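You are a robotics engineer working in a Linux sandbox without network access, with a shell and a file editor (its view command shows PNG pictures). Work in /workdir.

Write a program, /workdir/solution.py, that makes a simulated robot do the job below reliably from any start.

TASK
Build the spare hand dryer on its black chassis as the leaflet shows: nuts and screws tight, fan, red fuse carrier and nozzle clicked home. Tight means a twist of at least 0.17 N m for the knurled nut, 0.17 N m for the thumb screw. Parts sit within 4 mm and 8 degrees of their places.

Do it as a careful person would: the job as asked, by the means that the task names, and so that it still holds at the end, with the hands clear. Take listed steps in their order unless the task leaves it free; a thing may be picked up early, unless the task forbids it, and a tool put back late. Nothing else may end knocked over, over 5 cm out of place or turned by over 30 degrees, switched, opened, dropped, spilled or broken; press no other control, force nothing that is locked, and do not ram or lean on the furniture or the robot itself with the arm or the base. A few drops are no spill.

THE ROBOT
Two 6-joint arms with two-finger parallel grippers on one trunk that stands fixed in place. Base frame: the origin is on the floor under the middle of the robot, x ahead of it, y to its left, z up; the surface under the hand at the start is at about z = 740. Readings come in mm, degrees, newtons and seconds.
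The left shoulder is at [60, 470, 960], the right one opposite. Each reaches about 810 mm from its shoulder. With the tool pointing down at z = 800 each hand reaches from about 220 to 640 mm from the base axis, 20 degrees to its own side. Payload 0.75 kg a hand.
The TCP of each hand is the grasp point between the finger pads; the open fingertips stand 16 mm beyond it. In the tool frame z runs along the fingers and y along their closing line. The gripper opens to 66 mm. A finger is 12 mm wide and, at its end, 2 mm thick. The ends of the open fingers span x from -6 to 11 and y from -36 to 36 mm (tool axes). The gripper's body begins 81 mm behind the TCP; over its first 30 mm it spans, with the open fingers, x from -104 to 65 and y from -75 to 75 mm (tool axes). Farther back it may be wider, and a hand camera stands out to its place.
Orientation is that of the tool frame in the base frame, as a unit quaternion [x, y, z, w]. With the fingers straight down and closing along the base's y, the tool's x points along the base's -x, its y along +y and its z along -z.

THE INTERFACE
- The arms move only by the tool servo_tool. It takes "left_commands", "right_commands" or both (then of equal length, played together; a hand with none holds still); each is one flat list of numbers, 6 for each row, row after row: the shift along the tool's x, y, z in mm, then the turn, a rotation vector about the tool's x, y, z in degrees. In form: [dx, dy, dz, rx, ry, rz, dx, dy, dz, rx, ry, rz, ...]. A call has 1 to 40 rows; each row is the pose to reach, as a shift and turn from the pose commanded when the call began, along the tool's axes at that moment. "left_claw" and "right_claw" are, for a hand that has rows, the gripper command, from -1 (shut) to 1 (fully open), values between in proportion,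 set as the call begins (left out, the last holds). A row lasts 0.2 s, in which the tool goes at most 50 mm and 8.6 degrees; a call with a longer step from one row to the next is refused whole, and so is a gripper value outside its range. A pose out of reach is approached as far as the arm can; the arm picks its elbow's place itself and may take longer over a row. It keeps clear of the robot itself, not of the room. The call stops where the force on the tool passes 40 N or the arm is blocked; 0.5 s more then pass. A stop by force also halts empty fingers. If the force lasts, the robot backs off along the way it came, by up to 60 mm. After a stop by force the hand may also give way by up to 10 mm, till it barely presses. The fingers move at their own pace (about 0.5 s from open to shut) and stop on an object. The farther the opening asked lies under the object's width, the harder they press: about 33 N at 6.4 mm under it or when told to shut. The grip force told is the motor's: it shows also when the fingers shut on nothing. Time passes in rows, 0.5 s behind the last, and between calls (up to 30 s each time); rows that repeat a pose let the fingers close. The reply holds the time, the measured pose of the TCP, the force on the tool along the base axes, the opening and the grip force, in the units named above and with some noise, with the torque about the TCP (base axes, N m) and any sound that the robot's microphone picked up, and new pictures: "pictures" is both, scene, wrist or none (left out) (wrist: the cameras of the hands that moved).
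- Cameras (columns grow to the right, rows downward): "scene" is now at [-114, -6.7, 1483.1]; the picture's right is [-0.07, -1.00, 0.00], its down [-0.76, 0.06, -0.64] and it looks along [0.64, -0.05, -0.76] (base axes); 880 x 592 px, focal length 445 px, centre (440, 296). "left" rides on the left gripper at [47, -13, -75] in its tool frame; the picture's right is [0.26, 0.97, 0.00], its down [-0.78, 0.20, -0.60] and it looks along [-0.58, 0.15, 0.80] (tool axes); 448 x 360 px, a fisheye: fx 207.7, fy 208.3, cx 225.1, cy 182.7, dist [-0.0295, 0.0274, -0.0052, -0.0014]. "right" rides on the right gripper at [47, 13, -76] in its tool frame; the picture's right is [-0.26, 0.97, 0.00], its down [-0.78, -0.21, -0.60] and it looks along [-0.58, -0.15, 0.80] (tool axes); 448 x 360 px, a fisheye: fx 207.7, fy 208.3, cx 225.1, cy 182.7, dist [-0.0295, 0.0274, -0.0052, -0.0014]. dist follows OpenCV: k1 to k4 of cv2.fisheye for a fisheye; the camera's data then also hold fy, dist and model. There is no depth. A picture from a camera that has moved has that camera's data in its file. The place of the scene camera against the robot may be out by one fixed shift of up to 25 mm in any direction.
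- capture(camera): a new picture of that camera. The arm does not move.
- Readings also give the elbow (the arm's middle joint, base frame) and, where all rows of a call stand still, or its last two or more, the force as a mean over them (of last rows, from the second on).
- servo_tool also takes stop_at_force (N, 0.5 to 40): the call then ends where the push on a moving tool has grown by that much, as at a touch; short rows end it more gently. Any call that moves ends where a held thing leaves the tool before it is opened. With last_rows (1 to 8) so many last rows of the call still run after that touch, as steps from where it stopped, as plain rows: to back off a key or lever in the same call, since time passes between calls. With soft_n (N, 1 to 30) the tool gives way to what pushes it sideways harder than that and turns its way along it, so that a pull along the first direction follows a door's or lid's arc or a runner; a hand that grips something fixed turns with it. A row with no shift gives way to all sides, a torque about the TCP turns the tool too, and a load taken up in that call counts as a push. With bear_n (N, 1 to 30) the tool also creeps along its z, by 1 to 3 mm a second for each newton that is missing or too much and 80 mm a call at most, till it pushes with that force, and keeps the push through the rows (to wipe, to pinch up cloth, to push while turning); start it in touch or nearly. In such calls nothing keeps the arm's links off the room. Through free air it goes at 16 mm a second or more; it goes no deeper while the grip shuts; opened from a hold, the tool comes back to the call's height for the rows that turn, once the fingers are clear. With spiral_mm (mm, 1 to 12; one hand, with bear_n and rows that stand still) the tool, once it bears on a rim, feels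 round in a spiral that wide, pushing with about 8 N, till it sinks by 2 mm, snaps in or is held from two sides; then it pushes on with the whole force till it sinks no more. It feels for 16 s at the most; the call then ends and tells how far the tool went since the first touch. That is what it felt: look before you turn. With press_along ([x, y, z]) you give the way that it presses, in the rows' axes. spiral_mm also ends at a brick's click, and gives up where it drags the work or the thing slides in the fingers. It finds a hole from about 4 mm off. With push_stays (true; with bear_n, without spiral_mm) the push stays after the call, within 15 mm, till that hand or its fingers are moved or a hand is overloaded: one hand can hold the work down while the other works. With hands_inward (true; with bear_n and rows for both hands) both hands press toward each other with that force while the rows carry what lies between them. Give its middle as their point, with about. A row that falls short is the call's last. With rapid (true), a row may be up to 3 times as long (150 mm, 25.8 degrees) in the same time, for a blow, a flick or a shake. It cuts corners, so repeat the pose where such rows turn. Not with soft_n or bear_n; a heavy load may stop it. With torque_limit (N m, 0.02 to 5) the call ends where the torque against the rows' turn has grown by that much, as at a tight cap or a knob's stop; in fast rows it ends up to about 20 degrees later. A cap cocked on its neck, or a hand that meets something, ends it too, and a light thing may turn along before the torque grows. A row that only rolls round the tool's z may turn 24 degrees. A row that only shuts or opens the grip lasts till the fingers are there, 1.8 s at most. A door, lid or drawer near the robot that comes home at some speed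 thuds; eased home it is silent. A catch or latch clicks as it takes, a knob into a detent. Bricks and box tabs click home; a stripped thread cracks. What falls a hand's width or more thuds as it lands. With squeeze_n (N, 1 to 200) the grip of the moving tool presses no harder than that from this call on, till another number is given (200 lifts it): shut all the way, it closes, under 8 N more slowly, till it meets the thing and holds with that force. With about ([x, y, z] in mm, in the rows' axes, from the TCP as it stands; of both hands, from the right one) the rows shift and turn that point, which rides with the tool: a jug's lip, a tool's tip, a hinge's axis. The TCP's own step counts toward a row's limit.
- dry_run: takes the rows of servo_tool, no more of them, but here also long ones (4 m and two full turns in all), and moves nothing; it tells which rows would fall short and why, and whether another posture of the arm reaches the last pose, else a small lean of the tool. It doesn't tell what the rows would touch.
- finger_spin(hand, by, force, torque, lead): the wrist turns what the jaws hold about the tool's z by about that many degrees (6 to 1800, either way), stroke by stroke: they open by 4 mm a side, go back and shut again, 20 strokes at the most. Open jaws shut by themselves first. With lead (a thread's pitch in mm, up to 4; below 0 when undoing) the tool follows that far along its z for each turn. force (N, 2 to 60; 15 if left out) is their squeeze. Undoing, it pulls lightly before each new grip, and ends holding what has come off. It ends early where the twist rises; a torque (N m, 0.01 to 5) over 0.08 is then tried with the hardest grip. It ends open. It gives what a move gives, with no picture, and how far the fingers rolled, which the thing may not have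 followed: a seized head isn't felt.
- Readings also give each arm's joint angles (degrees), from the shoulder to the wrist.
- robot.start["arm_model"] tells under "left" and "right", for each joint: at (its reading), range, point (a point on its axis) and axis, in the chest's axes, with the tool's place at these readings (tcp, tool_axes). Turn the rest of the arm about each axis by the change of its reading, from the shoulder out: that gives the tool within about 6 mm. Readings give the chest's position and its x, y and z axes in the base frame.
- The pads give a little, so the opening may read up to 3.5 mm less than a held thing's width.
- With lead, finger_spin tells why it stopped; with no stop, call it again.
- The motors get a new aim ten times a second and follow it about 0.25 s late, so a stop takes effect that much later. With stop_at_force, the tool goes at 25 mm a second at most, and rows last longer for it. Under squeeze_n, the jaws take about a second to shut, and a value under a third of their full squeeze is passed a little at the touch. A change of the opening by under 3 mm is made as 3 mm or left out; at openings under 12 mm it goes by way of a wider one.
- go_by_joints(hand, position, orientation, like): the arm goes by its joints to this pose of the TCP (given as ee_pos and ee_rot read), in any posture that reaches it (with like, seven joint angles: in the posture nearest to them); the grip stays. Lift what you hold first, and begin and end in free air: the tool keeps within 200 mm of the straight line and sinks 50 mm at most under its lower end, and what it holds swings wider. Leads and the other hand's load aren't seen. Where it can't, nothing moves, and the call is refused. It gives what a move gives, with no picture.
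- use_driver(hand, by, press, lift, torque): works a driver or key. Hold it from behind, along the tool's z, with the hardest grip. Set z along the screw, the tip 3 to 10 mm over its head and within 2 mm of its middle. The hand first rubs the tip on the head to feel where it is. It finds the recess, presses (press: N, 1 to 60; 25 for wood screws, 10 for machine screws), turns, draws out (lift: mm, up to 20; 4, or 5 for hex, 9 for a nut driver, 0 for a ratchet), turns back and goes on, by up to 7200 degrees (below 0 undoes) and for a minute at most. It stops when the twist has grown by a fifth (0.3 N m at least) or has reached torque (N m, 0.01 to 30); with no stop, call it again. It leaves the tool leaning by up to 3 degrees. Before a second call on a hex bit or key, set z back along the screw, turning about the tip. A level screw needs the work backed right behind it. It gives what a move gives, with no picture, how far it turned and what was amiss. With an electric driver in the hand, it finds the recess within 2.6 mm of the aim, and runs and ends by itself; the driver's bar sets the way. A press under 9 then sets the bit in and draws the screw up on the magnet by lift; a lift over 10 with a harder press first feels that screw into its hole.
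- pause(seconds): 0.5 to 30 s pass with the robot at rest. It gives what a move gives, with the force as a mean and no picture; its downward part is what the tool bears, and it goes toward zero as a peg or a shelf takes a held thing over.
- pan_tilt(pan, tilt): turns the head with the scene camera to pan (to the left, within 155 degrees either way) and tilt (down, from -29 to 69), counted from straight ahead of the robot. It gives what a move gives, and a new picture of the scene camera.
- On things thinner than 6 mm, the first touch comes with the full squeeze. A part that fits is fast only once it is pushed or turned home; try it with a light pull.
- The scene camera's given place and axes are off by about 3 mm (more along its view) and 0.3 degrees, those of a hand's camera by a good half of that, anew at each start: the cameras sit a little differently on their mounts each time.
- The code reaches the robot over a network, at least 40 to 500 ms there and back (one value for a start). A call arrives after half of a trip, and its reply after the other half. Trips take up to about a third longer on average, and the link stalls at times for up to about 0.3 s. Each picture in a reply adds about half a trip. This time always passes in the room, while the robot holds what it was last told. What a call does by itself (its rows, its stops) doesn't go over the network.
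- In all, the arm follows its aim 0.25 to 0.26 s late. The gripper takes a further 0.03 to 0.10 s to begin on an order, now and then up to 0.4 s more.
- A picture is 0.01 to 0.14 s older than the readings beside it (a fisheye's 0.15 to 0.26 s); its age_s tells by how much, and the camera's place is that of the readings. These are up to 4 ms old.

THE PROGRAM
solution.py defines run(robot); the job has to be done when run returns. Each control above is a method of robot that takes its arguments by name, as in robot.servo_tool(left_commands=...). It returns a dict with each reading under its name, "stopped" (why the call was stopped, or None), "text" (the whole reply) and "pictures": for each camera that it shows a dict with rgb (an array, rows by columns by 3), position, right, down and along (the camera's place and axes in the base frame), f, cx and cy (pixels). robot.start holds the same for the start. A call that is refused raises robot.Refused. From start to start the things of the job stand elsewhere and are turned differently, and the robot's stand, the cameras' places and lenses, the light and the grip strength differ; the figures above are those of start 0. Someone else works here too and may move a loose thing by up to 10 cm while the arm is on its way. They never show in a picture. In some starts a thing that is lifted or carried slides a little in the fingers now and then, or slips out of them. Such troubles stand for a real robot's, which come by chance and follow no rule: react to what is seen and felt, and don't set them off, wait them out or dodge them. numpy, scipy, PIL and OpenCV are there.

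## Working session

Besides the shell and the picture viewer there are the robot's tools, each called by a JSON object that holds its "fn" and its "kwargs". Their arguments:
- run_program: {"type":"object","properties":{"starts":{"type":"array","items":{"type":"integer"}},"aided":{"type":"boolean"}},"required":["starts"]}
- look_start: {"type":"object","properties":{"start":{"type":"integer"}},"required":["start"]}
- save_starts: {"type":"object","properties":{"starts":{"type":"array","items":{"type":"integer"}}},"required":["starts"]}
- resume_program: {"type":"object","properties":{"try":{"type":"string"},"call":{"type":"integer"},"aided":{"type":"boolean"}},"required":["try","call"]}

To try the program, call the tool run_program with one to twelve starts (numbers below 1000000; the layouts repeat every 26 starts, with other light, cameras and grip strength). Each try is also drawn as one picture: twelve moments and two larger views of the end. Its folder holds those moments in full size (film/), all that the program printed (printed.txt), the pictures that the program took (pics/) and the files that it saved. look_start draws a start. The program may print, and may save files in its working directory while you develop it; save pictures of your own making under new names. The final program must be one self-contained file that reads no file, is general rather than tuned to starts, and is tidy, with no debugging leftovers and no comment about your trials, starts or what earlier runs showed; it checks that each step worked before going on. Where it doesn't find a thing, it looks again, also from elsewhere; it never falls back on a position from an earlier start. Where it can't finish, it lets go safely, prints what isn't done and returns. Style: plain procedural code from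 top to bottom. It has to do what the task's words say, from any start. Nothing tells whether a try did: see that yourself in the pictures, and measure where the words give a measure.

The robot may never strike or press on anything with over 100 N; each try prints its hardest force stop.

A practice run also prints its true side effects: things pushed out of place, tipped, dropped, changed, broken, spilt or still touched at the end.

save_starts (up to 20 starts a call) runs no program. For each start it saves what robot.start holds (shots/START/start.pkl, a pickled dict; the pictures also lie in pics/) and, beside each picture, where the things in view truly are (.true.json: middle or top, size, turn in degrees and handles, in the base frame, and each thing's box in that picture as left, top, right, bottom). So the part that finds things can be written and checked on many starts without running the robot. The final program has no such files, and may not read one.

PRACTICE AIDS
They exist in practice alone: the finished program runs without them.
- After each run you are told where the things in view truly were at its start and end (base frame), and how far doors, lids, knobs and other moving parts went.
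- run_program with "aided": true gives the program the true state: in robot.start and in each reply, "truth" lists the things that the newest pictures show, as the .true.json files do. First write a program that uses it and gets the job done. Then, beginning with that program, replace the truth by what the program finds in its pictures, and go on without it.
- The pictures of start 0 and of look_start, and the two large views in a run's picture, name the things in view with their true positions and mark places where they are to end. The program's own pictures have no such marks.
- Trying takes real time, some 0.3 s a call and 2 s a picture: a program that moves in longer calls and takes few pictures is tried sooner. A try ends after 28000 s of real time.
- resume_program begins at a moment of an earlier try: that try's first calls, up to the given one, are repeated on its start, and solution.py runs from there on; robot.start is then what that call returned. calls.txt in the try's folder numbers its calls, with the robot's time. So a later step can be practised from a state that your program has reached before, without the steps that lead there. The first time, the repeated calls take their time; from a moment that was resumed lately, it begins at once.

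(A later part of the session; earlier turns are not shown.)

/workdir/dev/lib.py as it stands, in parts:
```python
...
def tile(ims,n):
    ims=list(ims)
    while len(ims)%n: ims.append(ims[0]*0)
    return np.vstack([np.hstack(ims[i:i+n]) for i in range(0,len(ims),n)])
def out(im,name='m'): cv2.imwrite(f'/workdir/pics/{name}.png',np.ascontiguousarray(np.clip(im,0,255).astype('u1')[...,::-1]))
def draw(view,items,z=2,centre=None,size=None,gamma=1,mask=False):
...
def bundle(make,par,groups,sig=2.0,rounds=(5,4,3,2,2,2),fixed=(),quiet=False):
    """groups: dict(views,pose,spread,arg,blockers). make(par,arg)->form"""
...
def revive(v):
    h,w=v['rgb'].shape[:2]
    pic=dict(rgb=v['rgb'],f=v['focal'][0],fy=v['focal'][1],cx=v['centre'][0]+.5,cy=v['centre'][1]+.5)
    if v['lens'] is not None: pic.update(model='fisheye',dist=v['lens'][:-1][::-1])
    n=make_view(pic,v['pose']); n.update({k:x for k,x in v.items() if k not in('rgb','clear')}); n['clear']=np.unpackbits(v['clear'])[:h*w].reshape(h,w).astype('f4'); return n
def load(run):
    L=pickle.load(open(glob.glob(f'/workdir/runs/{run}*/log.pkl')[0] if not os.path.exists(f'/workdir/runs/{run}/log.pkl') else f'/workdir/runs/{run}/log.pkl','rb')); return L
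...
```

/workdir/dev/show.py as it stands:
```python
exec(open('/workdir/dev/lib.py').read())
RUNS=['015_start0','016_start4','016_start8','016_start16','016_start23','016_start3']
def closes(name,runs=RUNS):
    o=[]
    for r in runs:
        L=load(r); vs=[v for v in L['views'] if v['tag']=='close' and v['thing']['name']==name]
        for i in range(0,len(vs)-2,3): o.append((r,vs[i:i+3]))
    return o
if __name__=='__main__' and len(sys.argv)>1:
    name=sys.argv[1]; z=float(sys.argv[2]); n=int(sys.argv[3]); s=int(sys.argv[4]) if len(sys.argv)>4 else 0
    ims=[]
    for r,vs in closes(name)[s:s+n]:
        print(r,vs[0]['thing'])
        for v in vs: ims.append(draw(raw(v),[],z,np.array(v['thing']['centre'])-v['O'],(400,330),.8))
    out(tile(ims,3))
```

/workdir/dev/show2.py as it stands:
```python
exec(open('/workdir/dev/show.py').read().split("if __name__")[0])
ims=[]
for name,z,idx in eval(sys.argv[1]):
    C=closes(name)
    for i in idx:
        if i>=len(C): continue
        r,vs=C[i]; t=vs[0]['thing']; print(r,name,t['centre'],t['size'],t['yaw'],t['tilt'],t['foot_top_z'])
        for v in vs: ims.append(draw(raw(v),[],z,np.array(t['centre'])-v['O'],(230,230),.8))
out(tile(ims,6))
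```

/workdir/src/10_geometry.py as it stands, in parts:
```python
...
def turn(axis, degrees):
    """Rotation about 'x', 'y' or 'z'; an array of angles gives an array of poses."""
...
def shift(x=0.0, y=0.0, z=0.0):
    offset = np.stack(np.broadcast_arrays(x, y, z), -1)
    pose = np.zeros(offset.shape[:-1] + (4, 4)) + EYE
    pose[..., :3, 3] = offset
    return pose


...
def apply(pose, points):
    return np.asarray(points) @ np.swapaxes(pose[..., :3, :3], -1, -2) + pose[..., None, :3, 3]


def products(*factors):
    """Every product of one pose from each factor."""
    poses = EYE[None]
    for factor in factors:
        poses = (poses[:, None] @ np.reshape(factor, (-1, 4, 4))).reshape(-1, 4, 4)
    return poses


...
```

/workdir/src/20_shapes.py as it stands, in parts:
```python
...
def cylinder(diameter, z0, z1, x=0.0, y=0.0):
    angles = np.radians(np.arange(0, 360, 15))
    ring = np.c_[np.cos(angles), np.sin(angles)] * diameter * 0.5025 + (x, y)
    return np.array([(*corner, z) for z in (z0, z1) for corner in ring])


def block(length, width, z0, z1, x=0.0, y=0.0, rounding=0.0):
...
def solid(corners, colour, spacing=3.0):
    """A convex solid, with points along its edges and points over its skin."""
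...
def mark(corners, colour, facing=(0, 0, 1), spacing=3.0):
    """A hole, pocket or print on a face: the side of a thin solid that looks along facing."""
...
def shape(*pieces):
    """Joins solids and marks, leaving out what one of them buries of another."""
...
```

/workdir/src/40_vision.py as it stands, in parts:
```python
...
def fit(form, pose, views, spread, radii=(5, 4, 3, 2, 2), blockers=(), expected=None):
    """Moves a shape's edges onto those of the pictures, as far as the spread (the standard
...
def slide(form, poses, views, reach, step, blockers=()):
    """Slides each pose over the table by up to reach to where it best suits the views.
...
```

View /workdir/pics/m2.png

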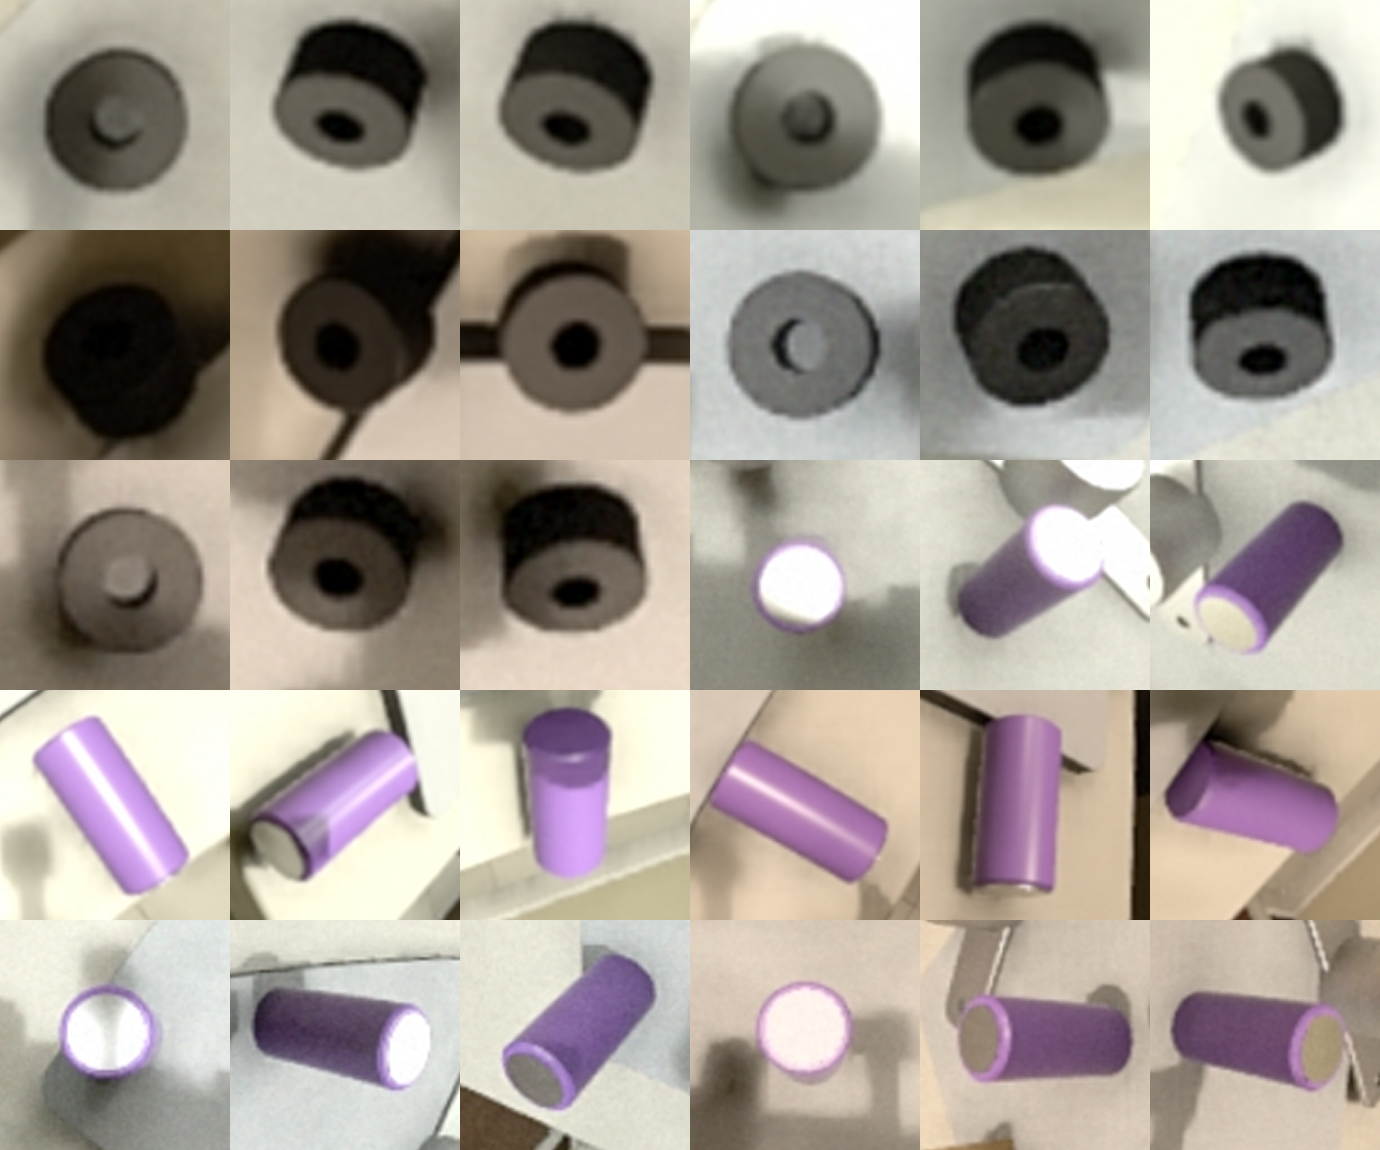

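View /workdir/pics/m.png

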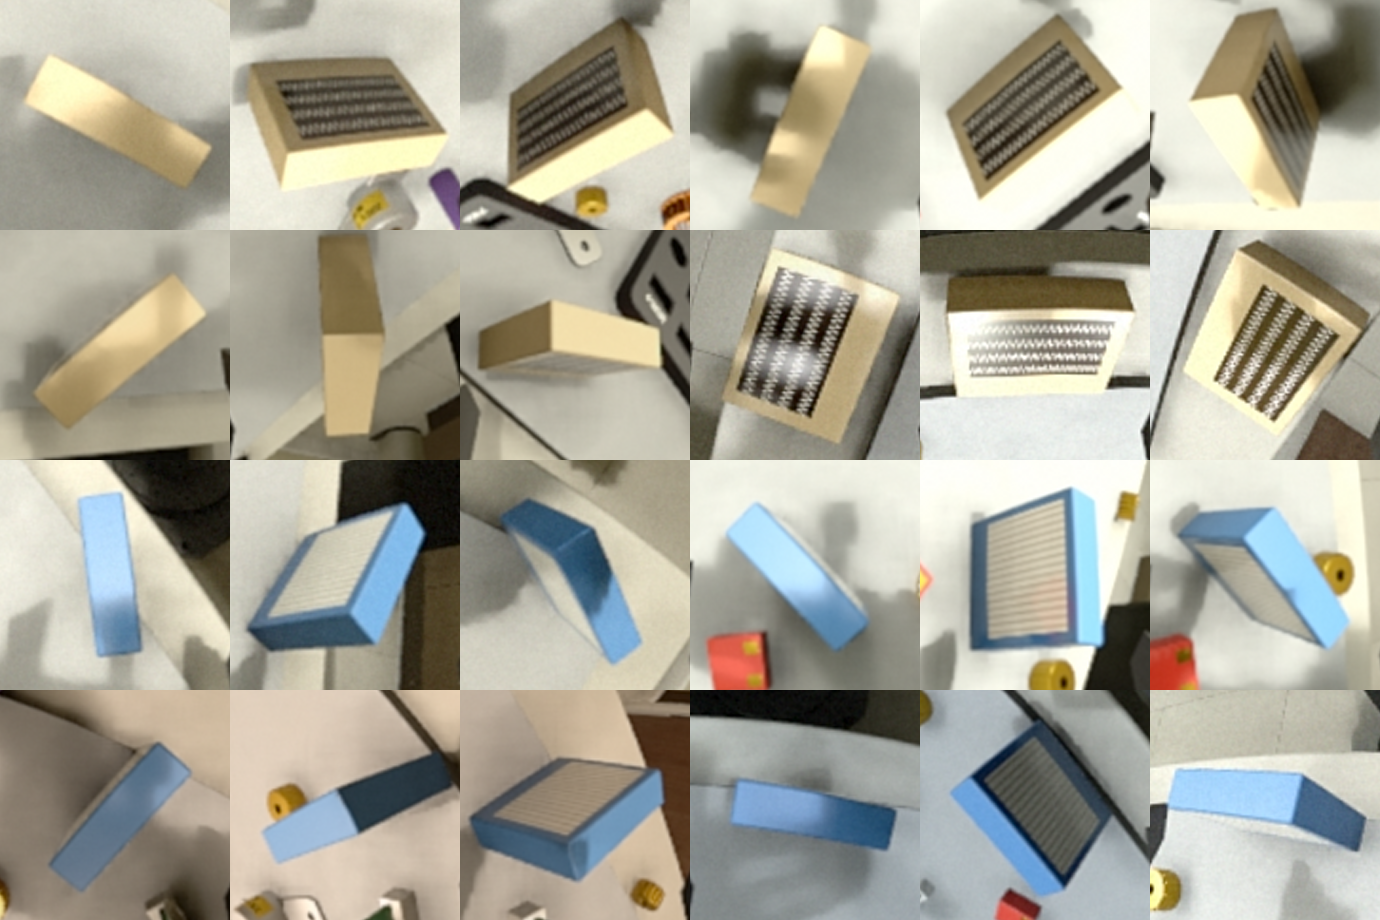

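```bash
cd /workdir; python3 dev/show2.py "[('fuse carrier',3.5,range(4)),('sensor board',2.2,range(4))]"; cp pics/m.png pics/m2.png;  python3 dev/show.py "dryer cover" 1.2 3
```

```text
015_start0 fuse carrier [646.0, 109.0, 756.0] [28.0, 14.0, 28.0] 141.0 90 [749.0, 763.0]
016_start4 fuse carrier [431.0, 250.0, 756.0] [28.0, 14.0, 28.0] 83.0 90 [749.0, 763.0]
016_start8 fuse carrier [524.0, 1.0, 756.0] [28.0, 14.0, 28.0] 84.0 90 [749.0, 763.0]
016_start16 fuse carrier [379.0, 84.0, 756.0] [28.0, 14.0, 28.0] 29.0 90 [749.0, 763.0]
015_start0 sensor board [463.0, 356.0, 746.0] [60.0, 14.0, 55.0] 15.0 94 [737.0, 755.0]
016_start4 sensor board [356.0, 325.0, 776.0] [60.0, 14.0, 55.0] -45.0 0 [749.0, 804.0]
016_start8 sensor board [514.0, 142.0, 776.0] [60.0, 14.0, 55.0] -33.0 0 [749.0, 804.0]
016_start16 sensor board [485.0, 28.0, 776.0] [60.0, 14.0, 55.0] -6.0 0 [749.0, 804.0]
015_start0 {'name': 'dryer cover', 'centre': [547.0, -397.0, 802.0], 'size': [179.0, 209.0, 107.0], 'yaw': -13.0, 'tilt': 0, 'foot_top_z': [749.0, 856.0]}
016_start4 {'name': 'dryer cover', 'centre': [547.0, -279.0, 802.0], 'size': [179.0, 209.0, 107.0], 'yaw': 86.0, 'tilt': 0, 'foot_top_z': [749.0, 856.0]}
016_start8 {'name': 'dryer cover', 'centre': [533.0, -453.0, 802.0], 'size': [179.0, 209.0, 107.0], 'yaw': -83.0, 'tilt': 0, 'foot_top_z': [749.0, 856.0]}
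```

View /workdir/pics/m2.png

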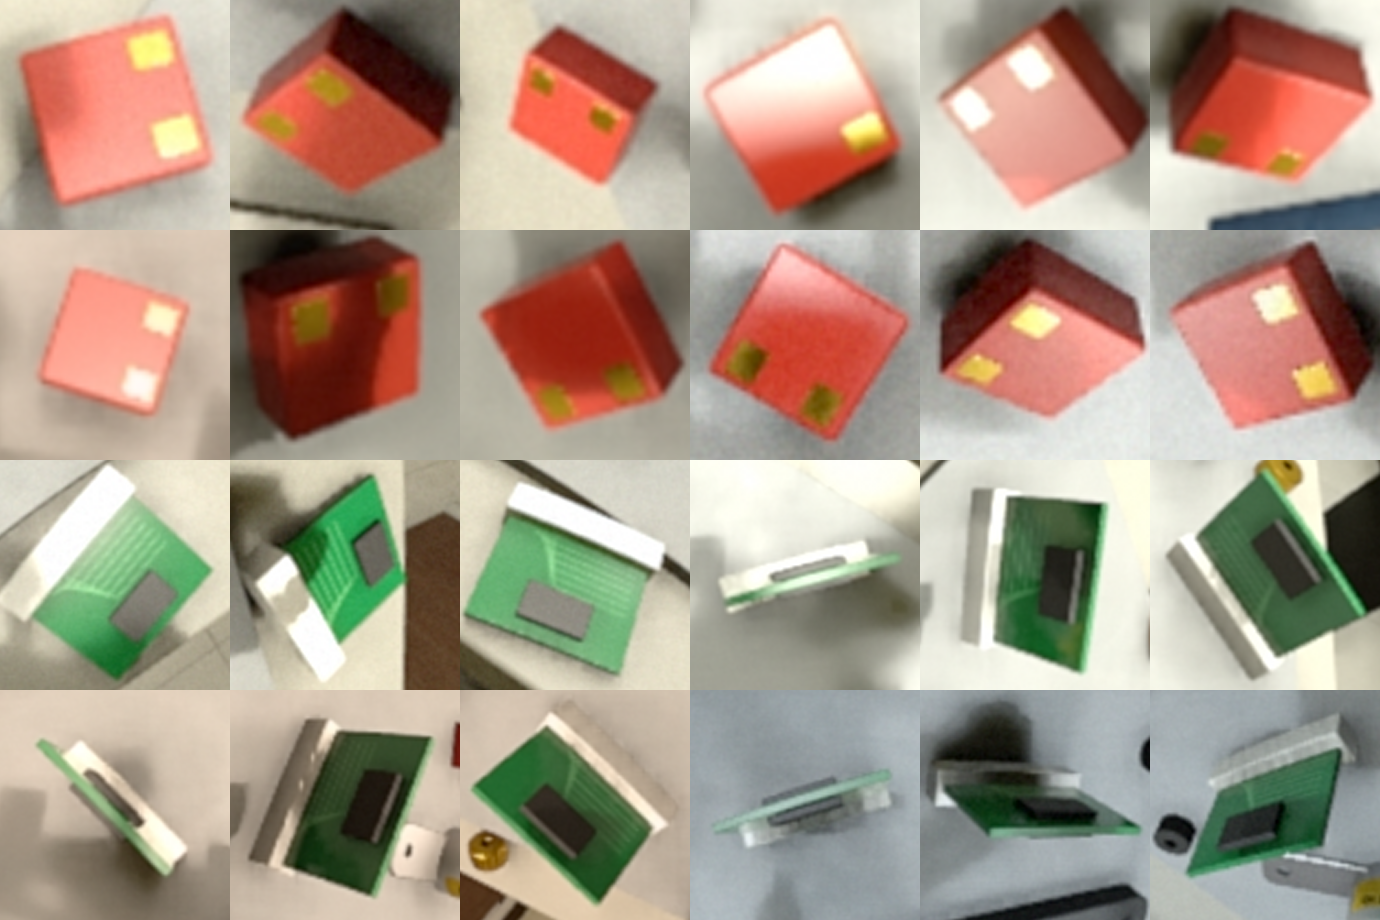

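View /workdir/pics/m.png

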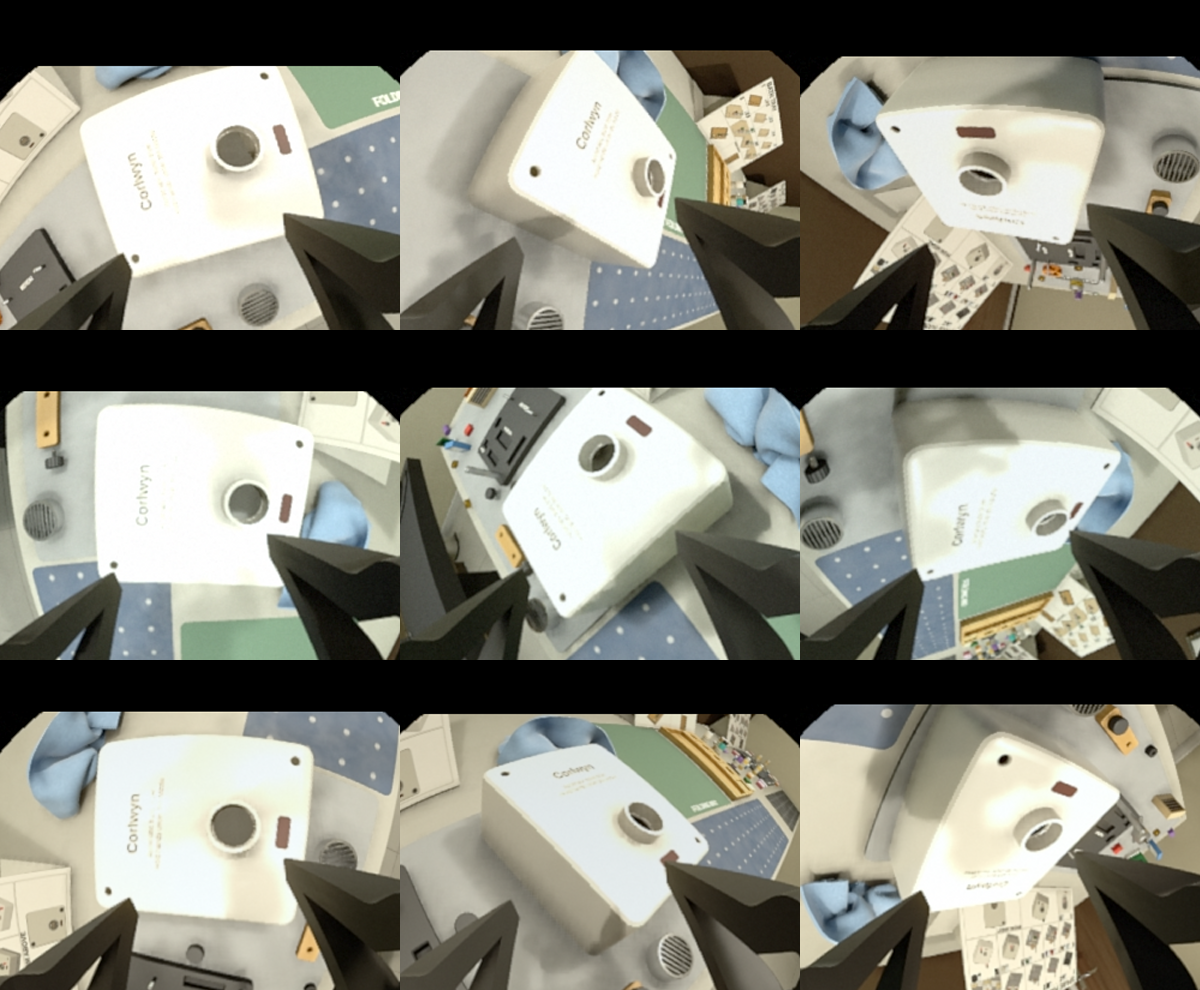

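```bash
cd /workdir; python3 - <<'E'
import glob,json,numpy as np
for f in sorted(glob.glob('runs/00*/pics/*.json')):
    if 'true' in f or 'scene' in f: continue
    d=json.load(open(f))
    k=d.get('along') or d.get('camera',{}).get('along')
    if k and k[0]>0.75: print(f,np.round(d['position']),np.round(k,2))
E
```

```text
runs/004_start0/pics/005_right.json [ 486.  -62. 1008.] [ 0.85 -0.16 -0.49]
runs/004_start0/pics/008_right.json [ 536. -129. 1017.] [ 0.85 -0.16 -0.5 ]
runs/004_start0/pics/010_right.json [ 536. -126. 1017.] [ 0.85 -0.16 -0.5 ]
runs/004_start0/pics/012_right.json [ 537. -129.  945.] [ 0.87 -0.14 -0.48]
runs/004_start0/pics/015_right.json [536. -89. 962.] [ 0.88 -0.14 -0.46]
runs/005_start0/pics/011_right.json [ 388. -181.  950.] [ 0.83  0.28 -0.48]
runs/005_start0/pics/034_right.json [380. -79. 987.] [ 0.75 -0.12 -0.65]
runs/005_start0/pics/101_left.json [393.  29. 959.] [ 0.77 -0.08 -0.63]
runs/005_start0/pics/106_left.json [303.  21. 952.] [ 0.84 -0.09 -0.53]
runs/005_start0/pics/115_left.json [364. -44. 942.] [ 0.87 -0.15 -0.48]
runs/005_start0/pics/125_left.json [330.  59. 927.] [ 0.81 -0.48 -0.35]
runs/005_start0/pics/131_left.json [256. -26. 947.] [ 0.91 -0.04 -0.42]
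runs/005_start0/pics/134_left.json [370. -22. 932.] [ 0.89 -0.2  -0.41]
runs/005_start0/pics/145_left.json [278. -44. 952.] [ 0.92  0.01 -0.4 ]
runs/007_start0/pics/004_right.json [ 632. -166.  941.] [ 0.98  0.2  -0.09]
runs/007_start0/pics/006_right.json [ 636. -167.  867.] [ 0.98  0.19 -0.06]
runs/007_start0/pics/008_right.json [ 632. -249.  924.] [ 0.98  0.2  -0.1 ]
runs/007_start0/pics/011_right.json [ 636. -249.  891.] [ 0.98  0.2  -0.05]
```

```bash
cd /workdir; python3 - <<'E'
import cv2,numpy as np
ims=[cv2.resize(cv2.imread(f'runs/007_start0/pics/{n}_right.png')[20:260,40:420],None,fx=1.9,fy=1.9,interpolation=cv2.INTER_CUBIC) for n in('004','006','008','011')]
cv2.imwrite('pics/m.png',np.vstack([np.hstack(ims[:2]),np.hstack(ims[2:])]))
E
```

```text
(no output)
```

View /workdir/pics/m.png

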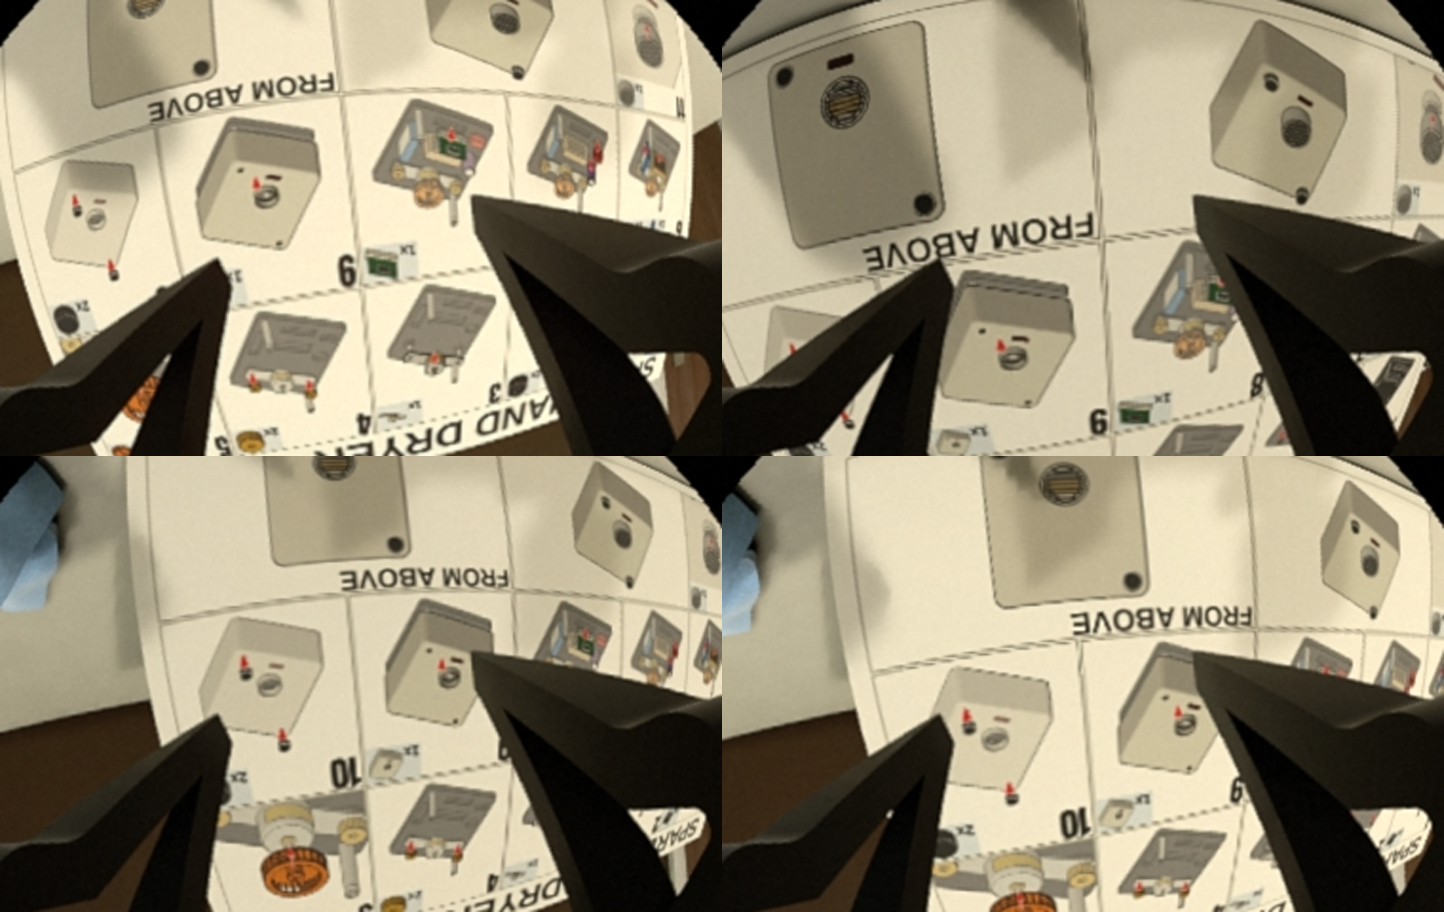

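```bash
cd /workdir; ls runs/007_start0/pics/*.png runs/004_start0/pics/*.png runs/006_start0/pics/*.png| head -50; python3 - <<'E'
import glob,json,numpy as np
for f in sorted(glob.glob('runs/007*/pics/*.json')):
    if 'true' in f or 'scene' in f: continue
    d=json.load(open(f)); print(f,np.round(d['position']),np.round(d['along'],2))
E
```

```text
runs/004_start0/pics/000_left.png
runs/004_start0/pics/000_right.png
runs/004_start0/pics/000_scene.png
runs/004_start0/pics/003_scene.png
runs/004_start0/pics/005_right.png
runs/004_start0/pics/008_right.png
runs/004_start0/pics/010_right.png
runs/004_start0/pics/012_right.png
runs/004_start0/pics/015_right.png
runs/004_start0/pics/017_right.png
runs/004_start0/pics/019_right.png
runs/004_start0/pics/022_right.png
runs/004_start0/pics/024_right.png
runs/004_start0/pics/027_right.png
runs/004_start0/pics/029_right.png
runs/004_start0/pics/030_scene.png
runs/006_start0/pics/000_left.png
runs/006_start0/pics/000_right.png
runs/006_start0/pics/000_scene.png
runs/006_start0/pics/144_left.png
runs/006_start0/pics/146_left.png
runs/006_start0/pics/148_left.png
runs/006_start0/pics/150_left.png
runs/006_start0/pics/153_left.png
runs/006_start0/pics/155_left.png
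runs/006_start0/pics/157_left.png
runs/006_start0/pics/160_right.png
runs/006_start0/pics/163_right.png
runs/006_start0/pics/165_right.png
runs/006_start0/pics/167_right.png
runs/006_start0/pics/169_right.png
runs/006_start0/pics/172_right.png
runs/006_start0/pics/174_right.png
runs/007_start0/pics/000_left.png
runs/007_start0/pics/000_right.png
runs/007_start0/pics/000_scene.png
runs/007_start0/pics/004_right.png
runs/007_start0/pics/006_right.png
runs/007_start0/pics/008_right.png
runs/007_start0/pics/011_right.png
runs/007_start0/pics/020_scene.png
runs/007_start0/pics/026_right.png
runs/007_start0/pics/029_right.png
runs/007_start0/pics/036_right.png
runs/007_start0/pics/040_right.png
runs/007_start0/pics/046_right.png
runs/007_start0/pics/050_right.png
runs/007_start0/pics/056_right.png
runs/007_start0/pics/060_right.png
runs/007_start0/pics/067_left.png
runs/007_start0/pics/000_left.json [ 319.  191. 1084.] [ 0.56  0.16 -0.81]
runs/007_start0/pics/000_right.json [ 228.  -76. 1150.] [ 0.57 -0.16 -0.81]
runs/007_start0/pics/004_right.json [ 632. -166.  941.] [ 0.98  0.2  -0.09]
runs/007_start0/pics/006_right.json [ 636. -167.  867.] [ 0.98  0.19 -0.06]
runs/007_start0/pics/008_right.json [ 632. -249.  924.] [ 0.98  0.2  -0.1 ]
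runs/007_start0/pics/011_right.json [ 636. -249.  891.] [ 0.98  0.2  -0.05]
runs/007_start0/pics/026_right.json [ 305. -156.  888.] [ 0.26 -0.15 -0.95]
runs/007_start0/pics/029_right.json [ 270. -244.  845.] [ 0.54  0.63 -0.56]
runs/007_start0/pics/036_right.json [326. -47. 889.] [ 0.26 -0.16 -0.95]
runs/007_start0/pics/040_right.json [ 290. -136.  850.] [ 0.54  0.63 -0.55]
runs/007_start0/pics/046_right.json [ 338. -271.  895.] [ 0.26 -0.16 -0.95]
runs/007_start0/pics/050_right.json [ 302. -360.  854.] [ 0.54  0.63 -0.56]
runs/007_start0/pics/056_right.json [ 339. -362.  896.] [ 0.27 -0.16 -0.95]
runs/007_start0/pics/060_right.json [ 302. -452.  852.] [ 0.54  0.63 -0.56]
runs/007_start0/pics/067_left.json [467. 146. 824.] [ 0.29 -0.82 -0.49]
runs/007_start0/pics/073_left.json [545. 193. 826.] [ 0.29 -0.82 -0.48]
runs/007_start0/pics/080_left.json [455. 182. 914.] [ 0.45  0.08 -0.89]
runs/007_start0/pics/084_left.json [471. 305. 858.] [ 0.29 -0.82 -0.49]
runs/007_start0/pics/087_left.json [447. 240. 915.] [ 0.45  0.08 -0.89]
runs/007_start0/pics/091_left.json [464. 365. 857.] [ 0.29 -0.82 -0.49]
runs/007_start0/pics/097_left.json [342. 114. 916.] [ 0.45  0.07 -0.89]
runs/007_start0/pics/101_left.json [359. 238. 861.] [ 0.29 -0.82 -0.49]
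runs/007_start0/pics/107_left.json [264. 246. 917.] [ 0.45  0.08 -0.89]
runs/007_start0/pics/110_left.json [280. 370. 862.] [ 0.29 -0.82 -0.49]
runs/007_start0/pics/116_left.json [418. 354. 861.] [ 0.44  0.08 -0.89]
runs/007_start0/pics/120_left.json [434. 456. 817.] [ 0.3  -0.82 -0.48]
```

```bash
cd /workdir; python3 - <<'E'
import cv2,numpy as np
a=cv2.imread('runs/007_start0/pics/004_right.png')[60:180,225:385]
b=cv2.imread('runs/007_start0/pics/006_right.png')[130:250,245:405]
im=np.hstack([cv2.resize(x[::-1,::-1],None,fx=4.5,fy=4.5,interpolation=cv2.INTER_LANCZOS4) for x in(a,b)])
cv2.imwrite('pics/m.png',im)
E
```

```text
(no output)
```

View /workdir/pics/m.png

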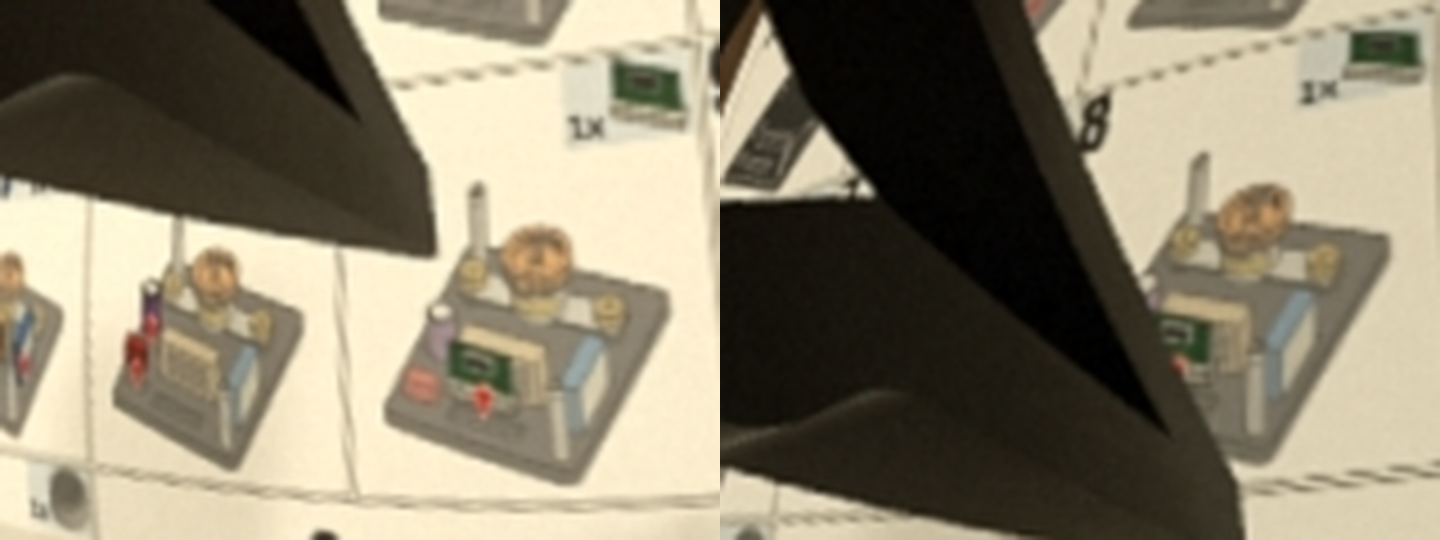

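```bash
cd /workdir; cat > dev/mk.py <<'E'
exec(open('/workdir/dev/show.py').read().split("if __name__")[0])
def ends(d,h,colour): return [mark(cylinder(d,h-.1,h),colour),mark(cylinder(d,0,.1),colour,(0,0,-1))]
def faces(l,w,z0,z1,colour,x=0): return [mark(block(l,.1,z0,z1,x,s*(w/2-.05)),colour,(0,s,0)) for s in(1,-1)]
M={}
M['motor mount']=(lambda p,a: shape(solid(cylinder(p['d'],0,12),'black',2),*ends(p['h'],12,'black')),dict(d=20,h=6.5))
M['knurled nut']=(lambda p,a: shape(solid(cylinder(p['d'],0,14),'brass',2),*ends(p['h'],14,'black')),dict(d=22.5,h=5.5))
M['thumb screw']=(lambda p,a: shape(solid(cylinder(p['d'],p['z'],23),'dark',2),solid(cylinder(p['s'],0,p['z']),'metal',2)),dict(d=23.5,z=11,s=5))
M['capacitor']=(lambda p,a: shape(solid(cylinder(p['d'],0,p['z']),'purple'),mark(cylinder(p['s'],51.9,52),'metal')),dict(d=24,z=51,s=20))
M['fan wheel']=(lambda p,a: shape(solid(cylinder(p['d'],0,p['t']),'orange'),mark(cylinder(p['i'],p['t']-.1,p['t']),'orange'),mark(cylinder(p['hub'],p['z']-.1,p['z']),'orange'),mark(cylinder(p['h'],p['z']-.1,p['z']),'black')),dict(d=56,t=19,i=43,hub=14,z=15,h=5))
M['fuse carrier']=(lambda p,a: shape(solid(block(p['l'],p['w'],0,p['l']),'red',2),*[f for s in(1,-1) for f in faces(p['a'],p['w'],p['z0'],p['z1'],'brass',s*p['x'])]),dict(l=28,w=14,a=6,z0=1.5,z1=8,x=8))
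M['heater cassette']=(lambda p,a: shape(solid(block(p['l'],p['w'],0,p['t']),'tan'),*faces(p['a'],p['w'],p['z0'],p['z1'],'black')),dict(l=70,w=20,t=56,a=58,z0=15,z1=50))
M['air filter']=(lambda p,a: shape(solid(block(p['l'],p['w'],0,p['t']),'blue'),*faces(p['a'],p['w'],p['z0'],p['z1'],'pleat')),dict(l=58,w=16,t=56,a=49,z0=9,z1=52))
M['sensor board']=(lambda p,a: shape(solid(block(p['l'],p['w'],0,p['f']),'white'),solid(block(p['bl'],p['bw'],p['f'],p['t']),'green'),solid(block(p['cl'],p['cw'],p['z0'],p['z1']),'dark')),dict(l=60,w=14,f=10,bl=56,bw=3,t=55,cl=24,cw=7,z0=33,z1=47))
M['motor']=(lambda p,a: shape(solid(block(p['l'],p['w'],0,p['s'],rounding=p['r']),'metal'),solid(cylinder(p['d'],p['s'],p['t']),'metal'),solid(cylinder(p['b'],p['t'],p['bt']),'brass',2),solid(cylinder(p['sh'],p['bt'],50),'metal',2),
   *[mark(cylinder(p['h'],p['s']-.1,p['s'],s*p['x']),'metal',spacing=2) for s in(1,-1)]),dict(l=140,w=28,s=2,r=8,d=44,t=33,b=12,bt=35,sh=4.5,h=6.5,x=58))
M['nozzle']=(lambda p,a: shape(solid(cylinder(p['d'],0,p['t']),'metal'),*[mark(block(2*np.sqrt(p['i']**2/4-(k*p['p'])**2),p['g'],p['t']-.1,p['t'],0,k*p['p']),'black') for k in np.arange(-3.5,4)]),dict(d=54,t=26,i=46,p=5.8,g=3.5))
M['dryer cover']=(lambda p,a: shape(solid(block(p['l'],p['w'],0,p['t'],rounding=p['r']),'white',6),solid(cylinder(p['d'],p['t'],107,p['x']),'white'),mark(cylinder(p['i'],106.9,107,p['x']),'black'),
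   mark(block(p['wl'],p['ww'],p['t']-.1,p['t'],p['wx'],rounding=2),'black'),*[mark(cylinder(p['h'],p['t']-.1,p['t'],s*p['hx'],s*p['hy']),'black',spacing=2) for s in(1,-1)]),dict(l=209,w=179,t=95,r=14,d=44,x=-36,i=38,wl=12,ww=28,wx=-80,h=7,hx=86,hy=69))
def start_pose(name,form,vs):
    t=vs[0]['thing']; c=np.array(t['centre'])-vs[0]['O']; lo,hi=form['corners'].min(0),form['corners'].max(0)
    rnd=name in('motor mount','knurled nut','thumb screw','capacitor','fan wheel')
    yaws=np.arange(0,360,10) if (t['tilt'] or name=='nozzle') else ([0] if rnd else t['yaw']+np.arange(0,360,90))
    P=products(shift(*c),turn('z',yaws),turn('x',t['tilt']),shift(*-(lo+hi)/2))
    s=slide(form,P,vs,2,1)
    return fit(form,s[0][1],vs,[3,3,3,4,4,4])[0]
if __name__=='__main__':
    ims=[]
    for name in sys.argv[1:]:
        make,par=M[name]; f=make(par,None); G=[]
        for r,vs in closes(name):
            vs=[revive(v) for v in vs]; T=start_pose(name,f,vs)
            G+=[dict(views=[v],pose=T,spread=np.array([1.5,1.5,1,.7,.7,.7])) for v in vs]
        print(name,end=' '); par=bundle(make,par,G,rounds=(4,3,2,2,2,2)); f=make(par,None); big=np.ptp(f['corners'],axis=0).max()
        for g in G[:6]: ims.append(draw(g['views'][0],[(f,g['pose'])],230/1.3/(big*208/(115+big*.75)),apply(g['pose'],f['corners'].mean(0))[0],(230,230),.8))
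    out(tile(ims,6))
E
time python3 dev/mk.py "motor mount" "knurled nut" "thumb screw" capacitor "fan wheel" "fuse carrier"; cp pics/m.png pics/m2.png; python3 dev/mk.py "heater cassette" "air filter" "sensor board" motor nozzle "dryer cover"
```

```text
motor mount {'d': 19.51, 'h': 6.86} match [0.7  0.8  0.86]
knurled nut {'d': 22.43, 'h': 5.86} match [0.39 0.78 0.9 ]
thumb screw {'d': 24.04, 'z': 11.37, 's': 5.47} match [0.5  0.79 0.9 ]
capacitor {'d': 23.51, 'z': 50.27, 's': 19.58} match [0.54 0.77 0.92]
fan wheel {'d': 55.86, 't': 18.44, 'i': 42.53, 'hub': 13.66, 'z': 15.52, 'h': 4.6} match [0.84 0.91 0.95]
fuse carrier {'l': 27.76, 'w': 12.95, 'a': 6.04, 'z0': 1.89, 'z1': 8.82, 'x': 8.05} match [0.69 0.82 0.9 ]
heater cassette {'l': 69.35, 'w': 19.64, 't': 55.6, 'a': 56.11, 'z0': 15.27, 'z1': 50.49} match [0.74 0.85 0.93]
air filter {'l': 57.2, 'w': 15.66, 't': 55.84, 'a': 49.23, 'z0': 10.86, 'z1': 52.08} match [0.62 0.87 0.91]
sensor board {'l': 59.76, 'w': 14.14, 'f': 11.64, 'bl': 55.3, 'bw': 2.65, 't': 55.19, 'cl': 23.78, 'cw': 8.75, 'z0': 35.01, 'z1': 48.1} match [0.62 0.72 0.77]
motor {'l': 140.16, 'w': 29.27, 's': 0.32, 'r': 7.97, 'd': 43.1, 't': 31.15, 'b': 11.61, 'bt': 32.61, 'sh': 4.34, 'h': 6.73, 'x': 58.47} match [0.55 0.68 0.77]
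nozzle {'d': 53.22, 't': 25.25, 'i': 45.99, 'p': 5.92, 'g': 3.74} match [0.61 0.77 0.85]
dryer cover {'l': 208.78, 'w': 178.32, 't': 91.93, 'r': 12.04, 'd': 43.44, 'x': -36.35, 'i': 38.09, 'wl': 11.64, 'ww': 29.42, 'wx': -81.42, 'h': 7.49, 'hx': 87.41, 'hy': 70.02} match [0.62 0.74 0.81]
real	0m10.696s
user	0m10.475s
sys	0m0.419s
```

View /workdir/pics/m.png

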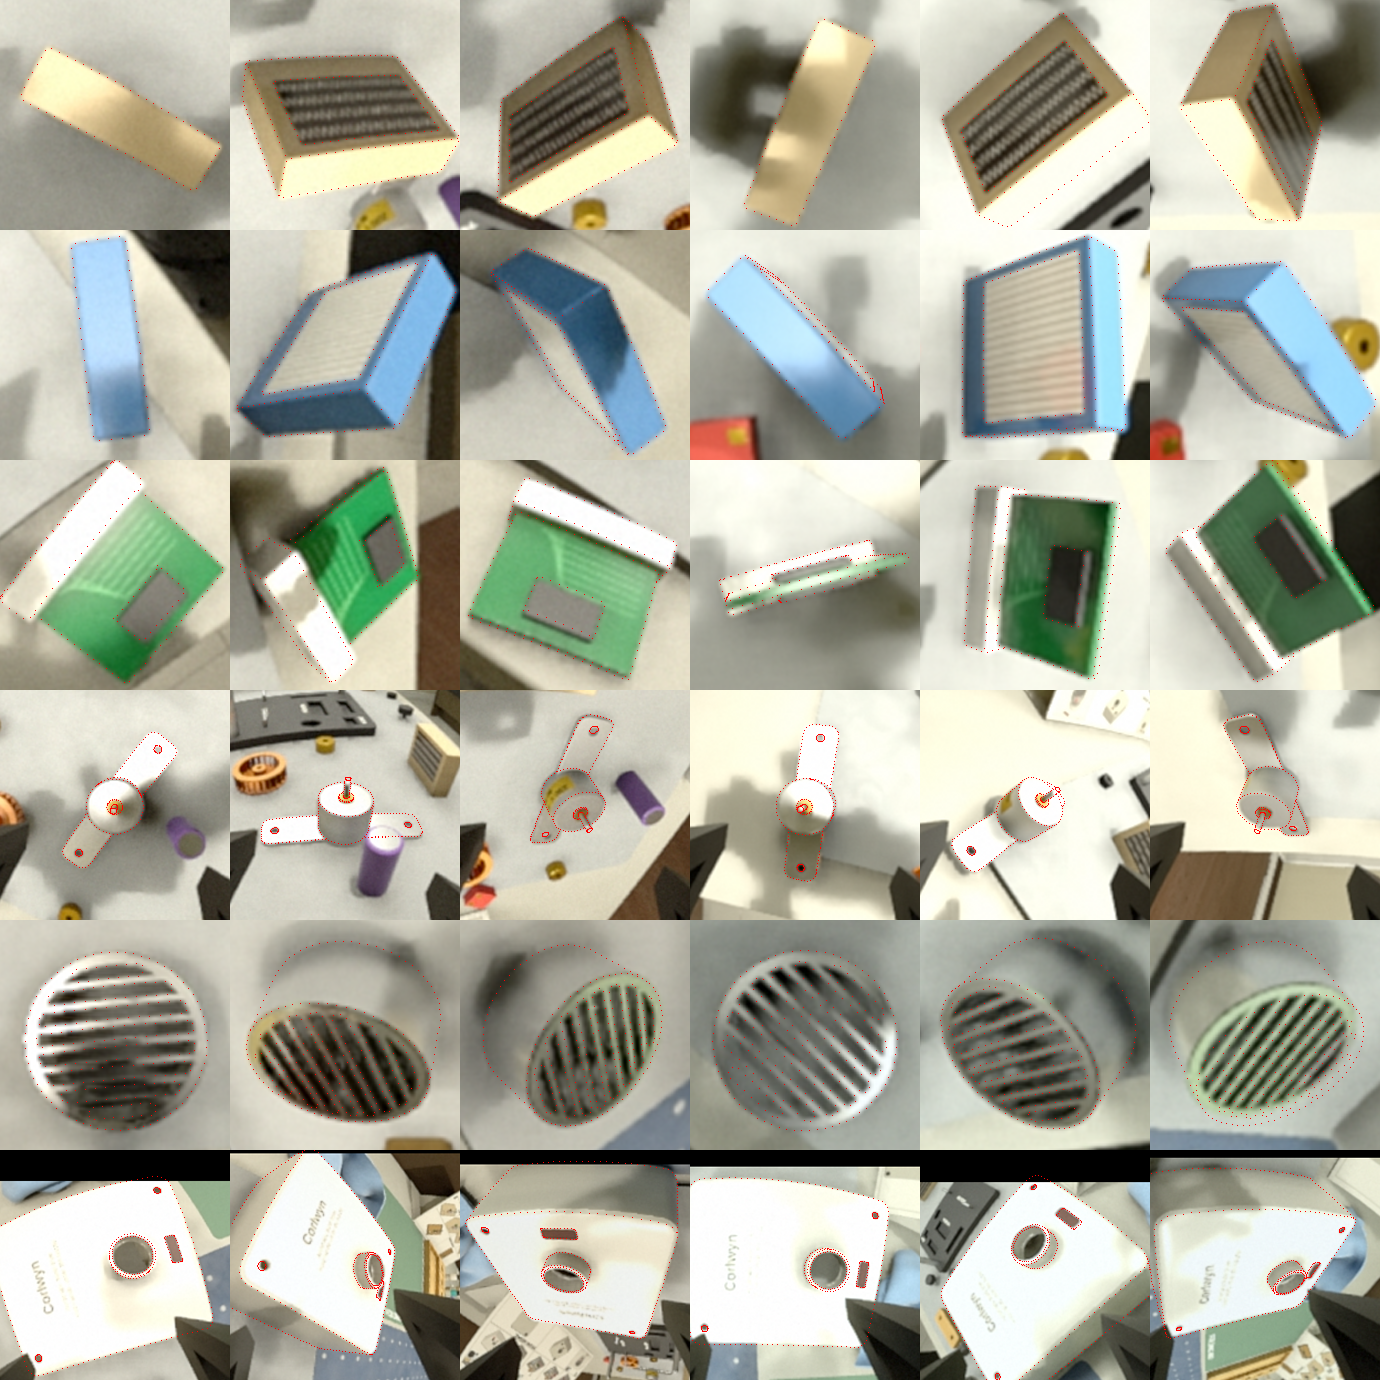

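```bash
cd /workdir; cat > dev/mk2.py <<'E'
exec(open('/workdir/dev/mk.py').read().split("if __name__")[0])
M['nozzle']=(lambda p,a: shape(solid(np.vstack([cylinder(p['d'],0,p['z']),cylinder(p['dt'],26,26)[:24]]),'metal'),*[mark(block(2*np.sqrt(p['i']**2/4-(k*p['p'])**2),p['g'],25.9,26,0,k*p['p']),'black') for k in np.arange(-3.5,4)]),dict(d=54,z=20,dt=50,i=45,p=5.9,g=3.6))
M['dryer cover']=(lambda p,a: shape(solid(block(p['l'],p['w'],0,p['e'],rounding=p['r']),'white',6),solid(cylinder(p['d'],p['t'],107,p['x']),'white'),mark(cylinder(p['i'],106.9,107,p['x']),'black'),
   mark(block(p['wl'],p['ww'],p['t']-.1,p['t'],p['wx'],rounding=2),'black'),*[mark(cylinder(p['h'],p['t']-.1,p['t'],s*86,s*69),'black',spacing=2) for s in(1,-1)]),dict(l=209,w=179,e=92,t=95,r=14,d=44,x=-36,i=38,wl=12,ww=28,wx=-80,h=7))
ims=[]
for name in ['nozzle','dryer cover']:
    make,par=M[name]; f=make(par,None); G=[]
    for r,vs in closes(name):
        vs=[revive(v) for v in vs]; T=start_pose(name,f,vs)
        G+=[dict(views=[v],pose=T,spread=np.array([1.5,1.5,1,.7,.7,.7])) for v in vs]
    print(name,end=' '); par=bundle(make,par,G,rounds=(4,3,2,2,2,2),sig=4); f=make(par,None); big=np.ptp(f['corners'],axis=0).max()
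    if name=='nozzle':
      for g in G[:8]: ims.append(draw(g['views'][0],[(f,g['pose'])],3.4,apply(g['pose'],f['corners'].mean(0))[0],(330,300),.8))
out(tile(ims,4))
E
python3 dev/mk2.py; python3 - <<'E'
import json,numpy as np
for s in range(26):
    T=json.load(open(f'/workdir/shots/{s}/pics/000_scene.true.json'))['things']
    b=[t for t in T if t['name']=='grey work board'][0]
    print(s,np.add(b['centre'],(35,0,-2)),end='; ')
E
```

```text
0 [520. -70. 749.]; 1 [ 470. -120.  749.]; 2 [520.  30. 749.]; 3 [470.  30. 749.]; 4 [520.  30. 749.]; 5 [520.  30. 749.]; 6 [ 470. -120.  749.]; 7 [520. -20. 749.]; 8 [ 520. -170.  749.]; 9 [ 470. -120.  749.]; 10 [470.  30. 749.]; 11 [520. -20. 749.]; 12 [520.  30. 749.]; 13 [520. -70. 749.]; 14 [ 520. -170.  749.]; 15 [520. -70. 749.]; 16 [ 470. -120.  749.]; 17 [520. -70. 749.]; 18 [470. -20. 749.]; 19 [570.  30. 749.]; 20 [ 520. -170.  749.]; 21 [520. -70. 749.]; 22 [ 470. -120.  749.]; 23 [520. -70. 749.]; 24 [520.  30. 749.]; 25 [470.  30. 749.]; Traceback (most recent call last):
  File "/workdir/dev/mk2.py", line 1, in <module>
    exec(open('/workdir/dev/mk.py').read().split("if __name__")[0])
    ~~~~^^^^^^^^^^^^^^^^^^^^^^^^^^^^^^^^^^^^^^^^^^^^^^^^^^^^^^^^^^^
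  File "<string>", line 1
    exec(open('/workdir/dev/show.py').read().split("
                                                   ^
SyntaxError: unterminated string literal (detected at line 1)
```

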